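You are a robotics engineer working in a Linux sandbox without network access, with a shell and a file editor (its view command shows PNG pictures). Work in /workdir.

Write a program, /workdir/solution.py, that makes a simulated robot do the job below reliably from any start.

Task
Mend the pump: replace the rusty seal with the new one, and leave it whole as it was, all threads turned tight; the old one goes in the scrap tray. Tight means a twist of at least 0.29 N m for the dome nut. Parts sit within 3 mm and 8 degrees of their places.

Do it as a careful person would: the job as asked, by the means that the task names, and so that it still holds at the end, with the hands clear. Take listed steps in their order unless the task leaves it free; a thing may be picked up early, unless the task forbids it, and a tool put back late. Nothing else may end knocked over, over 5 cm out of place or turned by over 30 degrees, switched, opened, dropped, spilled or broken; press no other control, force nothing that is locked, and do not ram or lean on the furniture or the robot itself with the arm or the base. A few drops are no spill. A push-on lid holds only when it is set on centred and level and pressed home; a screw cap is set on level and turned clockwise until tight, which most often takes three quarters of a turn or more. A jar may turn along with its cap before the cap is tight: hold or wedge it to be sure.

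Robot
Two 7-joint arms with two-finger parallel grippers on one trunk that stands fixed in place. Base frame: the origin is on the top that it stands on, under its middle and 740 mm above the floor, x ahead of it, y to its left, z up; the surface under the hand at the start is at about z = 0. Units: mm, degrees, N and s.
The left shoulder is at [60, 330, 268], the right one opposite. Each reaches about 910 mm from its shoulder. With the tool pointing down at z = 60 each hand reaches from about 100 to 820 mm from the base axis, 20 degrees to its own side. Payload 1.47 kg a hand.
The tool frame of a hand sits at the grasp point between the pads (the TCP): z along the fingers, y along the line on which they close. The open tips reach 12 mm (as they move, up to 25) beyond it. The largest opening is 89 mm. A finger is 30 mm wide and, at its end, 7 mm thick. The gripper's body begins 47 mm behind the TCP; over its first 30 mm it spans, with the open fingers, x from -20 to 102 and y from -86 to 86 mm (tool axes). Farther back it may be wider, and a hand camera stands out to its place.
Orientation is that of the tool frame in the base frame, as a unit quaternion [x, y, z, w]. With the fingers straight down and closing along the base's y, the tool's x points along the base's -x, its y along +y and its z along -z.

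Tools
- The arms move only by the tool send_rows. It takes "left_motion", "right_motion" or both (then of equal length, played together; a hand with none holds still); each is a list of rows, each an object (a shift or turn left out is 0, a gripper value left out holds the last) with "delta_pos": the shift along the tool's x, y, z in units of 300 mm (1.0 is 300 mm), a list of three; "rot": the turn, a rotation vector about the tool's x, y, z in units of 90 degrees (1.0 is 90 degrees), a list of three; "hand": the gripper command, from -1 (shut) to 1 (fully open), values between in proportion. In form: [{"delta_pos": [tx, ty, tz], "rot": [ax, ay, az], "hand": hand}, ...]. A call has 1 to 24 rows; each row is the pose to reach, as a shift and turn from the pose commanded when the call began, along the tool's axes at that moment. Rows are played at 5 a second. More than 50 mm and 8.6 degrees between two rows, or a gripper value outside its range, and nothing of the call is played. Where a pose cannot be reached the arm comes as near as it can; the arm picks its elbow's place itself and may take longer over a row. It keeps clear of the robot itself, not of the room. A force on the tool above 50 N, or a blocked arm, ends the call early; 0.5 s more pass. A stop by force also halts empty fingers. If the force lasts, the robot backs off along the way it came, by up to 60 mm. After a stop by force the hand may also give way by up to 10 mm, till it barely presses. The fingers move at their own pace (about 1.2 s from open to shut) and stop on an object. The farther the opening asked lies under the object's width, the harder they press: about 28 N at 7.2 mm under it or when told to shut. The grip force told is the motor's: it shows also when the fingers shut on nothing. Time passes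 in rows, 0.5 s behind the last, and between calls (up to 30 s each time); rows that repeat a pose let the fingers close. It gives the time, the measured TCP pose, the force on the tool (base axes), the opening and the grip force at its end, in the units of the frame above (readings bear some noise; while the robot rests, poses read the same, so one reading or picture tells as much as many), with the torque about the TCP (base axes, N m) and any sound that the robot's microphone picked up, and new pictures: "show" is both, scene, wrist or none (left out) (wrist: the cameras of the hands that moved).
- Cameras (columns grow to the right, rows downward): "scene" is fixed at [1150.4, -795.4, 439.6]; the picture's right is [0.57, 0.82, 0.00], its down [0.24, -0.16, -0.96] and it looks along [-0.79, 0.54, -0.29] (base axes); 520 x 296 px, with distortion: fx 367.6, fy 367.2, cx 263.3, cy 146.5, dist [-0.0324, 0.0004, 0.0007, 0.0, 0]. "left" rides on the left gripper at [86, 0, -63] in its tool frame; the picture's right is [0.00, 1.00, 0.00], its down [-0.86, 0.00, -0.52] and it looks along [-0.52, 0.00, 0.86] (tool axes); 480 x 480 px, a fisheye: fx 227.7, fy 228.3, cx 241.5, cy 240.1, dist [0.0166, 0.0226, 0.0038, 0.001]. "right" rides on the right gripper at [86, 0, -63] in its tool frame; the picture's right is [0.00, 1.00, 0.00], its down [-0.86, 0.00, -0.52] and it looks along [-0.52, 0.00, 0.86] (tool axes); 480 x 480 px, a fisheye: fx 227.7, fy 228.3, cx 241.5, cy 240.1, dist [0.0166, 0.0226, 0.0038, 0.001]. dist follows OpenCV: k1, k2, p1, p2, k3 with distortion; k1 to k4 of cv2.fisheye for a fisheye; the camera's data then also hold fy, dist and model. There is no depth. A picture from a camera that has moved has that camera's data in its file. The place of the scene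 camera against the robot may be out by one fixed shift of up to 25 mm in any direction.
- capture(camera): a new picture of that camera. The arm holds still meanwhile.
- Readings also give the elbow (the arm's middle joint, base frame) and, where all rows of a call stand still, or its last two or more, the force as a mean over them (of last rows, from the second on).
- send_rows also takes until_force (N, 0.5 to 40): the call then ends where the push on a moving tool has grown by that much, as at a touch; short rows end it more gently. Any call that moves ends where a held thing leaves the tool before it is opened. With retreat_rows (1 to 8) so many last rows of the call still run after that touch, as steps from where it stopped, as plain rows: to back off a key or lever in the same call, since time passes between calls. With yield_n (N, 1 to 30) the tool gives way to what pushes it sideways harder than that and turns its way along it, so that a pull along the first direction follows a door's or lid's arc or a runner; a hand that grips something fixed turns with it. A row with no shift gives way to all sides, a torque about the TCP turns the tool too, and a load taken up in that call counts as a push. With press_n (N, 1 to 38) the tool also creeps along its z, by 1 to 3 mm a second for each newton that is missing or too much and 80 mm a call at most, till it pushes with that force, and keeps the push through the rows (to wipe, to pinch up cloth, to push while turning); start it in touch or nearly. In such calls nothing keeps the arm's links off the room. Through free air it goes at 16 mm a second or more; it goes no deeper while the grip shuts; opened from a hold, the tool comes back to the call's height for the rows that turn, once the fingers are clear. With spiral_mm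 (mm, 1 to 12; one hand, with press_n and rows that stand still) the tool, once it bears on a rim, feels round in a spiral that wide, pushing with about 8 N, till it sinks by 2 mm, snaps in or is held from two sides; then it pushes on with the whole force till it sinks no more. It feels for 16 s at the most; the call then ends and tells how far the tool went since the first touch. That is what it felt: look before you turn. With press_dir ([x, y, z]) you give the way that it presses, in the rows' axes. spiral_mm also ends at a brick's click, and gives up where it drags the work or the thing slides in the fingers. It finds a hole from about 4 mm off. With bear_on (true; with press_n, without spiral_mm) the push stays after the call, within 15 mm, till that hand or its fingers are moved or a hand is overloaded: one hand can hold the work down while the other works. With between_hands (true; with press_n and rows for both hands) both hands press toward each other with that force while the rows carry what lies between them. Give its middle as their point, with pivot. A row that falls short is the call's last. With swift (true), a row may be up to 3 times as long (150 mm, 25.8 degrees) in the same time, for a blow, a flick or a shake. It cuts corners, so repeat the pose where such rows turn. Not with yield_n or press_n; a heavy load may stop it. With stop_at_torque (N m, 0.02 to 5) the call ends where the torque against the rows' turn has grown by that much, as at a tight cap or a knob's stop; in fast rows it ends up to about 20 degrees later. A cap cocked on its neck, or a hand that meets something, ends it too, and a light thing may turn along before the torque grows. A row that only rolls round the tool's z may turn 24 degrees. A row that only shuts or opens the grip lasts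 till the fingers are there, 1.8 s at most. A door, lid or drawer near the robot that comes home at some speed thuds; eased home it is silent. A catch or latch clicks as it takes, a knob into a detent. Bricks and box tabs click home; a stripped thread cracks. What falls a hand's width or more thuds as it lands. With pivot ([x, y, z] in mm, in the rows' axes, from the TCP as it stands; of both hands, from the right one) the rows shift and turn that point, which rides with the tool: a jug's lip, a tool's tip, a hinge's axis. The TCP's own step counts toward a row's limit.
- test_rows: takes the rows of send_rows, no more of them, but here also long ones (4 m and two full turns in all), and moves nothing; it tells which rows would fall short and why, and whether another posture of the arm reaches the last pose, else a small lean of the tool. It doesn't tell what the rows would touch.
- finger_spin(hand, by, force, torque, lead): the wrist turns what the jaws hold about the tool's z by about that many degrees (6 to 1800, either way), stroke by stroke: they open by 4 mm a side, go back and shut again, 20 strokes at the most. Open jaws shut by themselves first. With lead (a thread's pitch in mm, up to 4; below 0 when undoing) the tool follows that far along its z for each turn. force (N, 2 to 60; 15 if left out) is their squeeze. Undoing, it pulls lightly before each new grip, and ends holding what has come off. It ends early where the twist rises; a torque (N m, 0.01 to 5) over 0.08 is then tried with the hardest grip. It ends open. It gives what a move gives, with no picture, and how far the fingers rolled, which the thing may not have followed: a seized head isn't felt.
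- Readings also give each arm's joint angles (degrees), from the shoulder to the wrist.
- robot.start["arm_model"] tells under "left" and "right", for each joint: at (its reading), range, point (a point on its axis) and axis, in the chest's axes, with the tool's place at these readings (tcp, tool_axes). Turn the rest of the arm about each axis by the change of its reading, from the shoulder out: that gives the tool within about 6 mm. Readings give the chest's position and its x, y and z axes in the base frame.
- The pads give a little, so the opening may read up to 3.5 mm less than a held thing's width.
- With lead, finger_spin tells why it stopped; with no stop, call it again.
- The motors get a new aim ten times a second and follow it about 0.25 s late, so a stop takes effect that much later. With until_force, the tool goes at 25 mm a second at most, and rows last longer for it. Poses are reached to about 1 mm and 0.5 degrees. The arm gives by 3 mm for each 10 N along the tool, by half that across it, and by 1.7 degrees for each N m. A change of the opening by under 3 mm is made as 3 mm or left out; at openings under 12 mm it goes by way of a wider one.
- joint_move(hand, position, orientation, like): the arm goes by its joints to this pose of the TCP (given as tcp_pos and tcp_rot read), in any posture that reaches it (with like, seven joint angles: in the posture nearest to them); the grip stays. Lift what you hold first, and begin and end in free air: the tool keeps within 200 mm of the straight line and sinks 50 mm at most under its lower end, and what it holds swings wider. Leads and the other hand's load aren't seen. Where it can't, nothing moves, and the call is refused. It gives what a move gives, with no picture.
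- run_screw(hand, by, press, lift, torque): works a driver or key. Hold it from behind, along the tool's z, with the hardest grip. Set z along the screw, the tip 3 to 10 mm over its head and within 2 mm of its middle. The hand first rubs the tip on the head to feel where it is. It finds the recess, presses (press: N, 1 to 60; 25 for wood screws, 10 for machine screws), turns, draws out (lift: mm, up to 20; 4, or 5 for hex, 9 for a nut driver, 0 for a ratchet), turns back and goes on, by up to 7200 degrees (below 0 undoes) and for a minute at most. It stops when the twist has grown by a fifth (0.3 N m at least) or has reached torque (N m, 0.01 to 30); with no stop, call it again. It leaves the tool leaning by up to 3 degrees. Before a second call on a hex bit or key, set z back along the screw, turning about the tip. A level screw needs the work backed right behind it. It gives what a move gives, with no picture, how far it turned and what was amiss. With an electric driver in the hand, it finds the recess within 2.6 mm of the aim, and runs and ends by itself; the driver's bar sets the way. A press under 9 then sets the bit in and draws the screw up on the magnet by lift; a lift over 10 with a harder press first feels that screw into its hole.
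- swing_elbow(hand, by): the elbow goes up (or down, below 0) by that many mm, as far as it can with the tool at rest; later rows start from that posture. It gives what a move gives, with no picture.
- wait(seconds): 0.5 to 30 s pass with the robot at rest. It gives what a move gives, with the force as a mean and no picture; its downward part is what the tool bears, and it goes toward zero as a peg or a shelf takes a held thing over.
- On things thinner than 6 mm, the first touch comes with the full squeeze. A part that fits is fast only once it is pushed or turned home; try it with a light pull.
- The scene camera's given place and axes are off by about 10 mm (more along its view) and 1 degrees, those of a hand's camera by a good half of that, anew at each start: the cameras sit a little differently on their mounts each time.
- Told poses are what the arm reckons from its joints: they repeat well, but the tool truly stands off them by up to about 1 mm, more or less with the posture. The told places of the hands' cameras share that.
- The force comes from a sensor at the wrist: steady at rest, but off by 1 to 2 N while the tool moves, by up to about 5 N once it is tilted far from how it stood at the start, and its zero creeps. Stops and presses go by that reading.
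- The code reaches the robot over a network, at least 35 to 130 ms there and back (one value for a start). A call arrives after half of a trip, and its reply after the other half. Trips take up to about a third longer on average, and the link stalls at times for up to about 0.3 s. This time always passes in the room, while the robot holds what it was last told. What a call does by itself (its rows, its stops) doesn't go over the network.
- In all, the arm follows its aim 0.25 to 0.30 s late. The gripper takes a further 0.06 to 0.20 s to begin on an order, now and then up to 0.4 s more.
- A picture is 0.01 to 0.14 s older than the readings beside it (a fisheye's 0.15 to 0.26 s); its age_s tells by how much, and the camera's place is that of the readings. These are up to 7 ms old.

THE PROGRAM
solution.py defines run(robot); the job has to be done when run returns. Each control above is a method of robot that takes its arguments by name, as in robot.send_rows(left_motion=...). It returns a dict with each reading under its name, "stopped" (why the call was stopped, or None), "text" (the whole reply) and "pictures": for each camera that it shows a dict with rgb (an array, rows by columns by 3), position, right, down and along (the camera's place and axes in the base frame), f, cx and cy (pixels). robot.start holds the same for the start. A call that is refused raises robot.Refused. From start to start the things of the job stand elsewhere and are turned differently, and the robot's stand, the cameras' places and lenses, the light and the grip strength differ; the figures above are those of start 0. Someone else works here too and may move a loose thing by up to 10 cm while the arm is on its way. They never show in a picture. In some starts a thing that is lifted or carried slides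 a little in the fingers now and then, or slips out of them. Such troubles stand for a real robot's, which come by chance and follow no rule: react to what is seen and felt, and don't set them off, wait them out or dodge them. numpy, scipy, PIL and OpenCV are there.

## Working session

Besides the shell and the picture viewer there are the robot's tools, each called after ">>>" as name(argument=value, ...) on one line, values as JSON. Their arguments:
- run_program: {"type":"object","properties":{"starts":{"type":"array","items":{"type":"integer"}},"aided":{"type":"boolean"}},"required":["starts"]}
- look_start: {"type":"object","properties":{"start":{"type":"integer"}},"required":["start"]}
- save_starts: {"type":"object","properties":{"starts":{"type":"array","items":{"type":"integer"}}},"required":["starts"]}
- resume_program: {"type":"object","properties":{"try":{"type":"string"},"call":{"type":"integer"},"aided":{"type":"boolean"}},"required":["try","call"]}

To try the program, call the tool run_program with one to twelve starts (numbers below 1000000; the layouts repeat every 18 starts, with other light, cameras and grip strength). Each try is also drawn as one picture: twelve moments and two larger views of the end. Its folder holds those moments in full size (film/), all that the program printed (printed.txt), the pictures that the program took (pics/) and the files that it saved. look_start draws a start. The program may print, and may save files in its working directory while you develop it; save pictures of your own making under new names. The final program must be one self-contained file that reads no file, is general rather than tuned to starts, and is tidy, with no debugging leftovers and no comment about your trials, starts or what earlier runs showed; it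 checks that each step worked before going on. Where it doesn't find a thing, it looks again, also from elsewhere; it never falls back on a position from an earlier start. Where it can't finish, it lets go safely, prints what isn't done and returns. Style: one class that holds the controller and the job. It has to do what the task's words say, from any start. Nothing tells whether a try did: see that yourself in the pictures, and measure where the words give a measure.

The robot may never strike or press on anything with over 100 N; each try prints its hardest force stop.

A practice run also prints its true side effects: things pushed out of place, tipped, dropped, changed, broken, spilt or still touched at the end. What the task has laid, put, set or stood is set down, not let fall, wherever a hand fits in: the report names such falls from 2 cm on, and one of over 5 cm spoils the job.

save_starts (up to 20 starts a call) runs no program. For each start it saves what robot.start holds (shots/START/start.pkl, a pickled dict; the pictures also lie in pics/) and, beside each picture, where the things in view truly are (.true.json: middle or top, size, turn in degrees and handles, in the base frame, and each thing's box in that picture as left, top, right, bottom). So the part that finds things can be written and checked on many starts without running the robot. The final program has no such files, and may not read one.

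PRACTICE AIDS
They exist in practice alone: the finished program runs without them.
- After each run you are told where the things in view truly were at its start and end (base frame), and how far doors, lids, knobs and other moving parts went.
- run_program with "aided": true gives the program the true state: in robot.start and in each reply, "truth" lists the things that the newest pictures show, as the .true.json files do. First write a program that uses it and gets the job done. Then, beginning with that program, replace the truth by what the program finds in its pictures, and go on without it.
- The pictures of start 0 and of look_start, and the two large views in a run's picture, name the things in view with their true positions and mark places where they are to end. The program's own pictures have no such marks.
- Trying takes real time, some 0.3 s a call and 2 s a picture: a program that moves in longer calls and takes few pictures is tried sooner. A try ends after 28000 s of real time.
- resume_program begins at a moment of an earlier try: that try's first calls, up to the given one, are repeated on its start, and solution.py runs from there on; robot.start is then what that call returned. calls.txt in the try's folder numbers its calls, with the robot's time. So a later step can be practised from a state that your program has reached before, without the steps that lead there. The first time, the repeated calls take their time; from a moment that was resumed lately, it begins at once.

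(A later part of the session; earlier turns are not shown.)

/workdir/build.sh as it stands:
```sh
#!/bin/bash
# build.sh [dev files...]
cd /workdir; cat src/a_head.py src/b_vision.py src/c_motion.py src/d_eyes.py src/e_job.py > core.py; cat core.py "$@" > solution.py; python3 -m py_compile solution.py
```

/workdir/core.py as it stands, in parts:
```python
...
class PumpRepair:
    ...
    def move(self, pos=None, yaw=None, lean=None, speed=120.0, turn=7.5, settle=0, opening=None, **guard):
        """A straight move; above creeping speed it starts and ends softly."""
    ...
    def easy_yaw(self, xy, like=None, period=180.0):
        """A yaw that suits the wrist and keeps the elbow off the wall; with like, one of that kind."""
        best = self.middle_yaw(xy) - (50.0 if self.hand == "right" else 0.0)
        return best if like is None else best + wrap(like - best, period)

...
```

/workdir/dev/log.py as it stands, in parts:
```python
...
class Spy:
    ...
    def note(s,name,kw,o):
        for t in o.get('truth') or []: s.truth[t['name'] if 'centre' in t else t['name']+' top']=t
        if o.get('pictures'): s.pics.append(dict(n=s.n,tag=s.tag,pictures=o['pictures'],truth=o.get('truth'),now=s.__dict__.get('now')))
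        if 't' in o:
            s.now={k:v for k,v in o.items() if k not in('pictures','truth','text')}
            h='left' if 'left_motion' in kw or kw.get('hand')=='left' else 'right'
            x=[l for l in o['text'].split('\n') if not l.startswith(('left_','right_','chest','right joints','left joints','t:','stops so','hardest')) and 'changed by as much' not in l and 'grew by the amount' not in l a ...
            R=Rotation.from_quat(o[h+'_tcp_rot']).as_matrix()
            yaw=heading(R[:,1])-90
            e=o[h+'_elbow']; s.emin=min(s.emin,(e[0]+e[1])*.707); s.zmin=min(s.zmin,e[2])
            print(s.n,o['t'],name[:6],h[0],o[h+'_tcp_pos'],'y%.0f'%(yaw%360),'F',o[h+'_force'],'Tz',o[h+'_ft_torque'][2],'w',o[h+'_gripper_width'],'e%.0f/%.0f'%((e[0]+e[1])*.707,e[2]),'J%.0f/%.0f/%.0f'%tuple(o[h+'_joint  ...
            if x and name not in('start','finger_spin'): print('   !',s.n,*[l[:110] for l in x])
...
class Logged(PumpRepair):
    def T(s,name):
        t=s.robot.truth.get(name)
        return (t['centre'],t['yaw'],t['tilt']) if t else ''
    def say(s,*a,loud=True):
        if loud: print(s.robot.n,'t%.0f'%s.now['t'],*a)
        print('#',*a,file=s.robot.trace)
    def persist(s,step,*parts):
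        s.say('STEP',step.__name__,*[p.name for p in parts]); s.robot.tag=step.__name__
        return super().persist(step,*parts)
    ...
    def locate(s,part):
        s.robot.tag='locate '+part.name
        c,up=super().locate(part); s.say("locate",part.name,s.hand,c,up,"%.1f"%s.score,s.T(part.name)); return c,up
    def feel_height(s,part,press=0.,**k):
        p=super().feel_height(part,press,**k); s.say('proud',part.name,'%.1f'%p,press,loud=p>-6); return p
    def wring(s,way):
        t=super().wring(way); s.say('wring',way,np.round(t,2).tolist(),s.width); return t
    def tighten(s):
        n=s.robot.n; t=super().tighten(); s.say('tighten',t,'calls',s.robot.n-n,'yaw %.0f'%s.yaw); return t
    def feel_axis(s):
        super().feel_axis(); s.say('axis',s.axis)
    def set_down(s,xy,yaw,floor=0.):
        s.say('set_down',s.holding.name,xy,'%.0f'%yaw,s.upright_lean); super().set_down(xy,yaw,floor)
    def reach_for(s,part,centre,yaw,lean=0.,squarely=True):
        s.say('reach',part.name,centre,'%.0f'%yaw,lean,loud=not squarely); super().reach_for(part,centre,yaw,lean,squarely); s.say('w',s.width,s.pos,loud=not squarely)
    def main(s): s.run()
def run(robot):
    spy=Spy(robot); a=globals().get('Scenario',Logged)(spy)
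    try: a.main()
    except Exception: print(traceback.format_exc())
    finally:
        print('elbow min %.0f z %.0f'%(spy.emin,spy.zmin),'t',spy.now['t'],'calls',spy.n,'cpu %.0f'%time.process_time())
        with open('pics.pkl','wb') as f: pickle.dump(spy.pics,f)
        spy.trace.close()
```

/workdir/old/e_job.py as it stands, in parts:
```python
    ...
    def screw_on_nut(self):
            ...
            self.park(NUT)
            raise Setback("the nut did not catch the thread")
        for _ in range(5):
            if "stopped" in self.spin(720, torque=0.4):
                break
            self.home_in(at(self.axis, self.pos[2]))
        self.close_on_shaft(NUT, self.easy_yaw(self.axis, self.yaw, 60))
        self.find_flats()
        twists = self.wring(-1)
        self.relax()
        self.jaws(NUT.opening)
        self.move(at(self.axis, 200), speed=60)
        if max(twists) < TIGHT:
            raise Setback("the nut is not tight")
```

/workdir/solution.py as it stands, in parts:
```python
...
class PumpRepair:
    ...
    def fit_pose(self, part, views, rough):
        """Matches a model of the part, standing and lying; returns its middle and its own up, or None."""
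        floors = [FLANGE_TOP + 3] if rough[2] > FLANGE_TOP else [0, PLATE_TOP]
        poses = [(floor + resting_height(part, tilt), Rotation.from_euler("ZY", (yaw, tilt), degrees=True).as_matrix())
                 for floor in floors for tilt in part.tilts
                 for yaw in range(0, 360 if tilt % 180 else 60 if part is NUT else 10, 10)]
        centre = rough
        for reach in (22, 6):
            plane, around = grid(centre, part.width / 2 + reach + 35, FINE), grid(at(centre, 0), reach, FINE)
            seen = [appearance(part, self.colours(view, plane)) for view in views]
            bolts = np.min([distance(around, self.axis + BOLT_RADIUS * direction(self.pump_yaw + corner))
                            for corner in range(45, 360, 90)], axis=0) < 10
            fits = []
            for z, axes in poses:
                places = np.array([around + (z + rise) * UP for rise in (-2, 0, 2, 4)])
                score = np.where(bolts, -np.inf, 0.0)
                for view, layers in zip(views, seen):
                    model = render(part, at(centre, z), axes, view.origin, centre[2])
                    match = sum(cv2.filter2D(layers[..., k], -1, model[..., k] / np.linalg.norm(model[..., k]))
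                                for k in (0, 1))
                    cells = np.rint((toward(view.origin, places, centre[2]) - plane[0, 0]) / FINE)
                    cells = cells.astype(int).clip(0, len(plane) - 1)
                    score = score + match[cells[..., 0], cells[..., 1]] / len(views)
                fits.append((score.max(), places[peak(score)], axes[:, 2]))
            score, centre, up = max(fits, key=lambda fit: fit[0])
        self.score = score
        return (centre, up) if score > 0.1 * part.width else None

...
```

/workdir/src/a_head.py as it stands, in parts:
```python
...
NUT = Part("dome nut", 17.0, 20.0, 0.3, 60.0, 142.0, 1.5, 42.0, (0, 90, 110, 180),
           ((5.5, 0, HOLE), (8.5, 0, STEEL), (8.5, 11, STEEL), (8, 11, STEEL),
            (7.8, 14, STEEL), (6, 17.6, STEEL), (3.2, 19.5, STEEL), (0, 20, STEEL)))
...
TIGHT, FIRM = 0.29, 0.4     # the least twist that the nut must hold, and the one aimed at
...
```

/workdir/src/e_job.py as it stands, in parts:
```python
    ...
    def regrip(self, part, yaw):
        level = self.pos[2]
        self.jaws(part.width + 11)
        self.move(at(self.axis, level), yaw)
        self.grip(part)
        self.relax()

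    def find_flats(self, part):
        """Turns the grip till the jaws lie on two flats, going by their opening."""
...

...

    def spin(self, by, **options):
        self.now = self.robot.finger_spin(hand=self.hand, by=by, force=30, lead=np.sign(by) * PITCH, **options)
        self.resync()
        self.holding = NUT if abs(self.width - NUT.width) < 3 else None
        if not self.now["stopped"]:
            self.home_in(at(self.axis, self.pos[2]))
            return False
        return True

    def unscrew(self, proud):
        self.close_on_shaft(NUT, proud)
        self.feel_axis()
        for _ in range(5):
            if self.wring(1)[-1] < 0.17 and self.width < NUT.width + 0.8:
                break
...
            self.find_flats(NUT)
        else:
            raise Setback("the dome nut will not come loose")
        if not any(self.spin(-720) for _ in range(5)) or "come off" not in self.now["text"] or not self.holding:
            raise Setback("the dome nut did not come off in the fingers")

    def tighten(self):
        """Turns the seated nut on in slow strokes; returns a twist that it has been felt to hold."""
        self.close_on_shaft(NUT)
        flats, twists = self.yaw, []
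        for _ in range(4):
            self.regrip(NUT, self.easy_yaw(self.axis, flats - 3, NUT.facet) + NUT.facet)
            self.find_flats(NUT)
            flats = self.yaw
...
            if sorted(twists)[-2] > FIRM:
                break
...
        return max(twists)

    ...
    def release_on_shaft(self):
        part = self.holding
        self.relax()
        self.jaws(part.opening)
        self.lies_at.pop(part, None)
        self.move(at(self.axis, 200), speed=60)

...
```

>>> resume_program(try="032_start21", call=545, aided=true)

```text
start 21: the program ran to its end; ended at 1312 s after 125 calls; force stops 0; side effects: none; picture: runs/039_start21/film.png
truly, at the start (base frame, mm): new seal middle [366.0, 30.0, 21.0], turned -177.0 degrees; impeller middle [389.0, -247.0, 133.0], turned 135.0 degrees; dome nut middle [389.0, -247.0, 152.0], turned 135.0 degrees; rusty seal middle [389.0, -247.0, 115.0], turned 135.0 degrees; scrap tray top [537.0, -481.0, 4.0], turned 135.0 degrees; leaflet middle [334.0, -604.0, 133.0], turned 123.0 degrees; coolant pump middle [389.0, -247.0, 76.0], turned 135.0 degrees; scrap tray middle [537.0, -481.0, 14.0], turned 135.0 degrees; spares board middle [294.0, -24.0, 6.0], turned 138.0 degrees; pump spanner middle [620.0, -366.0, 25.0], turned 134.0 degrees; spanner rest middle [620.0, -366.0, 11.0], turned 134.0 degrees
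truly, at the end (base frame, mm): new seal middle [389.0, -247.0, 115.0], turned 113.0 degrees; impeller middle [389.0, -247.0, 133.0], turned 133.0 degrees; dome nut middle [389.0, -247.0, 152.0], turned 93.0 degrees; rusty seal middle [538.0, -481.0, 13.0], turned 135.0 degrees; scrap tray top [538.0, -481.0, 4.0], turned 135.0 degrees; coolant pump middle [389.0, -247.0, 76.0], turned 135.0 degrees; pump spanner middle [620.0, -366.0, 25.0], turned 134.0 degrees; spares board middle [294.0, -24.0, 6.0], turned 138.0 degrees; spanner rest middle [620.0, -366.0, 11.0], turned 134.0 degrees; scrap tray middle [538.0, -481.0, 14.0], turned 135.0 degrees; leaflet middle [334.0, -604.0, 133.0], turned 123.0 degrees
1 t1160 begin nut 107.0 imp 135.0
34 t1200 before nut 107.0 imp 135.0
42 t1209 wring -1 [0.33, 0.35, 0.23, 0.23, 0.33, 0.14, 0.29, 0.24] 19.2
43 t1209 after nut 106.0 imp 135.0
52 t1223 before nut 106.0 imp 135.0
60 t1231 wring -1 [0.33, 0.37, 0.35, 0.2, 0.18, 0.31, 0.19, 0.08] 19.2
61 t1231 after nut 105.0 imp 135.0
72 t1248 before nut 105.0 imp 135.0
80 t1256 wring -1 [0.39, 0.36, 0.36, 0.24, 0.18, 0.29, 0.25, 0.27] 19.2
81 t1256 after nut 104.0 imp 134.0
86 t1266 before nut 99.0 imp 134.0
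94 t1275 wring -1 [0.33, 0.13, 0.41, 0.15, 0.4, 0.32, 0.27, 0.36] 18.3
95 t1275 after nut 92.0 imp 133.0
96 t1278 tighten 0.41 calls 95 yaw 89
100 t1282 tight nut 92.0 imp 133.0
112 t1298 before nut 92.0 imp 133.0
120 t1307 wring 1 [0.39, 0.39, 0.24, 0.33, 0.28, 0.22, 0.28, 0.21] 19.2
121 t1307 after nut 93.0 imp 133.0
elbow min -232 z 550 t 1312.4 calls 125 cpu 1
```

>>> resume_program(try="026_start10", call=527, aided=true)

```text
start 10: the program ran to its end; ended at 1266 s after 121 calls; force stops 0; side effects: none; picture: runs/040_start10/film.png
truly, at the start (base frame, mm): new seal middle [230.0, -191.0, 9.0], turned -110.0 degrees; impeller middle [389.0, -247.0, 133.0], turned 135.0 degrees; dome nut middle [389.0, -247.0, 152.0], turned 135.0 degrees; rusty seal middle [389.0, -247.0, 115.0], turned 135.0 degrees; scrap tray top [537.0, -481.0, 4.0], turned 135.0 degrees; leaflet middle [294.0, -578.0, 133.0], turned 114.0 degrees; coolant pump middle [389.0, -247.0, 76.0], turned 135.0 degrees; scrap tray middle [537.0, -481.0, 14.0], turned 135.0 degrees; spares board middle [154.0, -112.0, 6.0], turned 164.0 degrees
truly, at the end (base frame, mm): new seal middle [389.0, -247.0, 115.0], turned -154.0 degrees; impeller middle [389.0, -247.0, 133.0], turned 133.0 degrees; dome nut middle [389.0, -247.0, 152.0], turned 32.0 degrees; rusty seal middle [536.0, -482.0, 13.0], turned 136.0 degrees; scrap tray top [538.0, -481.0, 4.0], turned 135.0 degrees; coolant pump middle [389.0, -247.0, 76.0], turned 135.0 degrees; pump spanner middle [633.0, -375.0, 25.0], turned 125.0 degrees; spares board middle [154.0, -112.0, 6.0], turned 164.0 degrees; spanner rest middle [633.0, -375.0, 11.0], turned 125.0 degrees; scrap tray middle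 [538.0, -481.0, 14.0], turned 135.0 degrees; leaflet middle [294.0, -578.0, 133.0], turned 114.0 degrees
1 t1114 begin nut 47.0 imp 135.0
20 t1140 before nut 47.0 imp 135.0
28 t1148 wring -1 [0.23, 0.32, 0.31, 0.29, 0.31, 0.18, 0.28, 0.14] 18.8
29 t1148 after nut 46.0 imp 135.0
34 t1158 before nut 42.0 imp 134.0
42 t1167 wring -1 [0.08, 0.18, 0.13, 0.29, 0.3, 0.3, 0.23, 0.22] 18.3
43 t1167 after nut 37.0 imp 134.0
55 t1185 before nut 37.0 imp 134.0
63 t1194 wring -1 [0.06, 0.21, 0.24, 0.38, 0.29, 0.27, 0.2, 0.15] 18.3
64 t1194 after nut 33.0 imp 133.0
75 t1211 before nut 33.0 imp 133.0
83 t1220 wring -1 [0.09, 0.18, 0.33, 0.32, 0.34, 0.28, 0.24, 0.21] 18.3
84 t1220 after nut 31.0 imp 133.0
85 t1223 tighten 0.34 calls 84 yaw 85
98 t1237 tight nut 31.0 imp 133.0
108 t1251 before nut 31.0 imp 133.0
116 t1260 wring 1 [0.28, 0.32, 0.31, 0.3, 0.18, 0.36, 0.28, 0.31] 18.8
117 t1260 after nut 32.0 imp 133.0
elbow min -233 z 550 t 1265.5 calls 121 cpu 2
```

```bash
cd /workdir && python3 - <<'EOF'
from dev.ed import *
sub('e_job','''            twists = self.wring(-1)
            if sorted(twists)[-2] > FIRM:
                break
            # the fingers slip, but each corner that they roll over takes the nut a little further
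            self.move(yaw=flats - 130, turn=12)
''','''            twists += self.wring(-1)
            if sorted(twists)[-2] > FIRM:
                break
            self.roll(-1)
''')
sub('e_job','''            self.regrip(NUT, self.yaw - 16)
            self.find_flats(NUT)
''','''            self.roll(1)
            self.regrip(NUT, self.easy_yaw(self.axis, self.yaw - 7, NUT.facet))
            self.find_flats(NUT)
''')
sub('e_job','''    def spin(self, by''','''    def roll(self, way):
        """Turns on briskly after the fingers have begun to slip; each corner takes the nut a little further."""
        self.move(yaw=self.yaw + 114 * way, turn=12)

    def spin(self, by''')
EOF
cat > dev/s7.py <<'EOF'
class Scenario(Logged):
    def gauge(s,*t):
        s.robot.capture(camera='right'); s.say(*t,'nut',s.T('dome nut')[1],'imp',s.T('impeller')[1]); return s.T('dome nut')[1]
    def roll(s,way):
        super().roll(way); s.gauge('rolled')
    def main(s):
        s.hand='right'; s.axis=np.array([389.3,-247.5]); s.pump_yaw=45.; s.relief=np.zeros(s.bench.shape[:2],np.float32)
        s.gauge('begin')
        s.tighten(); s.release_on_shaft(); n=s.gauge('tight')
        s.unscrew(0.); s.say(s.now['stopped'],s.pos,s.width)
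EOF
./build.sh dev/log.py dev/s7.py
```

```text
(no output)
```

>>> resume_program(try="026_start10", call=527, aided=true)

```text
start 10: the program ran to its end; ended at 1381 s after 192 calls; force stops 0; side effects: pump nut is still touched; picture: runs/041_start10/film.png
truly, at the start (base frame, mm): new seal middle [230.0, -191.0, 9.0], turned -110.0 degrees; impeller middle [389.0, -247.0, 133.0], turned 135.0 degrees; dome nut middle [389.0, -247.0, 152.0], turned 135.0 degrees; rusty seal middle [389.0, -247.0, 115.0], turned 135.0 degrees; scrap tray top [537.0, -481.0, 4.0], turned 135.0 degrees; leaflet middle [294.0, -578.0, 133.0], turned 114.0 degrees; coolant pump middle [389.0, -247.0, 76.0], turned 135.0 degrees; scrap tray middle [537.0, -481.0, 14.0], turned 135.0 degrees; spares board middle [154.0, -112.0, 6.0], turned 164.0 degrees
truly, at the end (base frame, mm): new seal middle [389.0, -247.0, 115.0], turned -153.0 degrees; impeller middle [389.0, -247.0, 133.0], turned 136.0 degrees; dome nut middle [389.0, -247.0, 152.0], turned 43.0 degrees; rusty seal middle [536.0, -482.0, 13.0], turned 136.0 degrees; scrap tray top [538.0, -481.0, 4.0], turned 135.0 degrees; coolant pump middle [389.0, -247.0, 76.0], turned 135.0 degrees; pump spanner middle [633.0, -375.0, 25.0], turned 125.0 degrees; spares board middle [154.0, -112.0, 6.0], turned 164.0 degrees; spanner rest middle [633.0, -375.0, 11.0], turned 125.0 degrees; scrap tray middle [538.0, -481.0, 14.0], turned 135.0 degrees; leaflet middle [294.0, -578.0, 133.0], turned 114.0 degrees
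1 t1114 begin nut 47.0 imp 135.0
30 t1152 wring -1 [0.25, 0.3, 0.28, 0.28, 0.22, 0.21, 0.22, 0.25] 19.2
32 t1154 rolled nut 46.0 imp 134.0
48 t1178 wring -1 [0.2, 0.36, 0.36, 0.25, 0.32, 0.31, 0.29, 0.27] 18.8
50 t1180 rolled nut 40.0 imp 134.0
63 t1199 wring -1 [0.1, 0.2, 0.34, 0.21, 0.28, 0.23, 0.22, 0.29] 18.1
65 t1202 rolled nut 35.0 imp 133.0
82 t1224 wring -1 [0.06, 0.21, 0.36, 0.2, 0.19, 0.29, 0.3, 0.21] 18.3
84 t1227 rolled nut 34.0 imp 133.0
84 t1227 tighten 0.36 calls 83 yaw 88
96 t1240 tight nut 34.0 imp 133.0
115 t1273 axis [ 388.9 -247.8]
123 t1282 wring 1 [0.3, 0.35, 0.4, 0.22, 0.25, 0.24, 0.23, 0.22] 18.8
125 t1284 rolled nut 35.0 imp 133.0
136 t1301 wring 1 [0.39, 0.35, 0.24, 0.26, 0.11, 0.28, 0.29, 0.28] 18.8
138 t1304 rolled nut 37.0 imp 134.0
152 t1324 wring 1 [0.4, 0.24, 0.3, 0.35, 0.25, 0.26, 0.29, 0.26] 19.2
154 t1327 rolled nut 39.0 imp 134.0
170 t1348 wring 1 [0.46, 0.38, 0.28, 0.29, 0.35, 0.27, 0.33, 0.27] 18.8
172 t1351 rolled nut 41.0 imp 135.0
184 t1368 wring 1 [0.41, 0.39, 0.3, 0.29, 0.24, 0.26, 0.26, 0.18] 19.2
186 t1371 rolled nut 43.0 imp 136.0
Traceback (most recent call last):
  File "solution.py", line 1329, in run
    try: a.main()
         ~~~~~~^^
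  File "solution.py", line 1344, in main
    s.unscrew(0.); s.say(s.now['stopped'],s.pos,s.width)
    ~~~~~~~~~^^^^
  File "solution.py", line 1071, in unscrew
    raise Setback("the dome nut will not come loose")
<run_path>.Setback: the dome nut will not come loose

elbow min -246 z 552 t 1381.2 calls 192 cpu 1
```

```bash
cd /workdir && python3 - <<'EOF'
from dev.ed import *
sub('d_eyes','        self.score = score\n','')
s=open('dev/log.py').read().replace(',"%.1f"%s.score','')
s=s.replace("s.emin=min(s.emin,(e[0]+e[1])*.707); s.zmin=min(s.zmin,e[2])","s.emin=min(s.emin,(e[0]+e[1])*.707); s.zmin=min(s.zmin,e[2]); s.jmax=max(s.__dict__.get('jmax',0),abs(o[h+'_joint angles'][2]))")
s=s.replace("'t',spy.now['t']","'J3 %.0f'%spy.jmax,'t',spy.now['t']")
s=s.replace("s.say('STEP',step.__name__,*[p.name for p in parts])","s.say('STEP',step.__name__,*[p.name for p in parts],loud=False)")
s=s.replace("loud=p>-6","loud=p>-6 and abs(p)>0.8").replace("s.say('w',s.width,s.pos,loud=not squarely)","s.say('w',s.width,s.pos,loud=False)").replace("super().feel_axis(); s.say('axis',s.axis)","super().feel_axis(); s.say('axis',s.axis,loud=False)")
s=s.replace("s.say('wring',way,np.round(t,2).tolist(),s.width)","s.say('wring',way,np.round(t,2).tolist(),s.width,loud=way>0)")
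s=s.replace("s.say('set_down',s.holding.name,xy,'%.0f'%yaw,s.upright_lean)","s.say('set_down',s.holding.name,xy,'%.0f'%yaw,s.upright_lean,loud=s.upright_lean!=0)")
s=s.replace("c,up,s.T(part.name))","c,up,s.T(part.name),loud=up[2]<0.95 or s.hand=='left')").replace("lean,loud=not squarely)","lean,loud=lean!=0)")
open('dev/log.py','w').write(s)
EOF
./build.sh && python3 - <<'EOF'
import re,ast
s=open('/workdir/solution.py').read(); t=ast.parse(s)
names=set()
for n in ast.walk(t):
    if isinstance(n,ast.FunctionDef): names.add(n.name)
for n in t.body:
    if isinstance(n,ast.Assign):
        for x in ast.walk(n.targets[0]):
            if isinstance(x,ast.Name): names.add(x.id)
for n in ast.walk(t):
    if isinstance(n,ast.Attribute) and isinstance(n.ctx,ast.Store): names.add(n.attr)
print('unused:',[n for n in names if len(re.findall(r'\b'+n+r'\b',s))<2])
print('long lines:',[i+1 for i,l in enumerate(s.split('\n')) if len(l)>120], len(s.split('\n')))
EOF
./build.sh dev/log.py
```

```text
unused: ['__init__']
long lines: [] 1273
```

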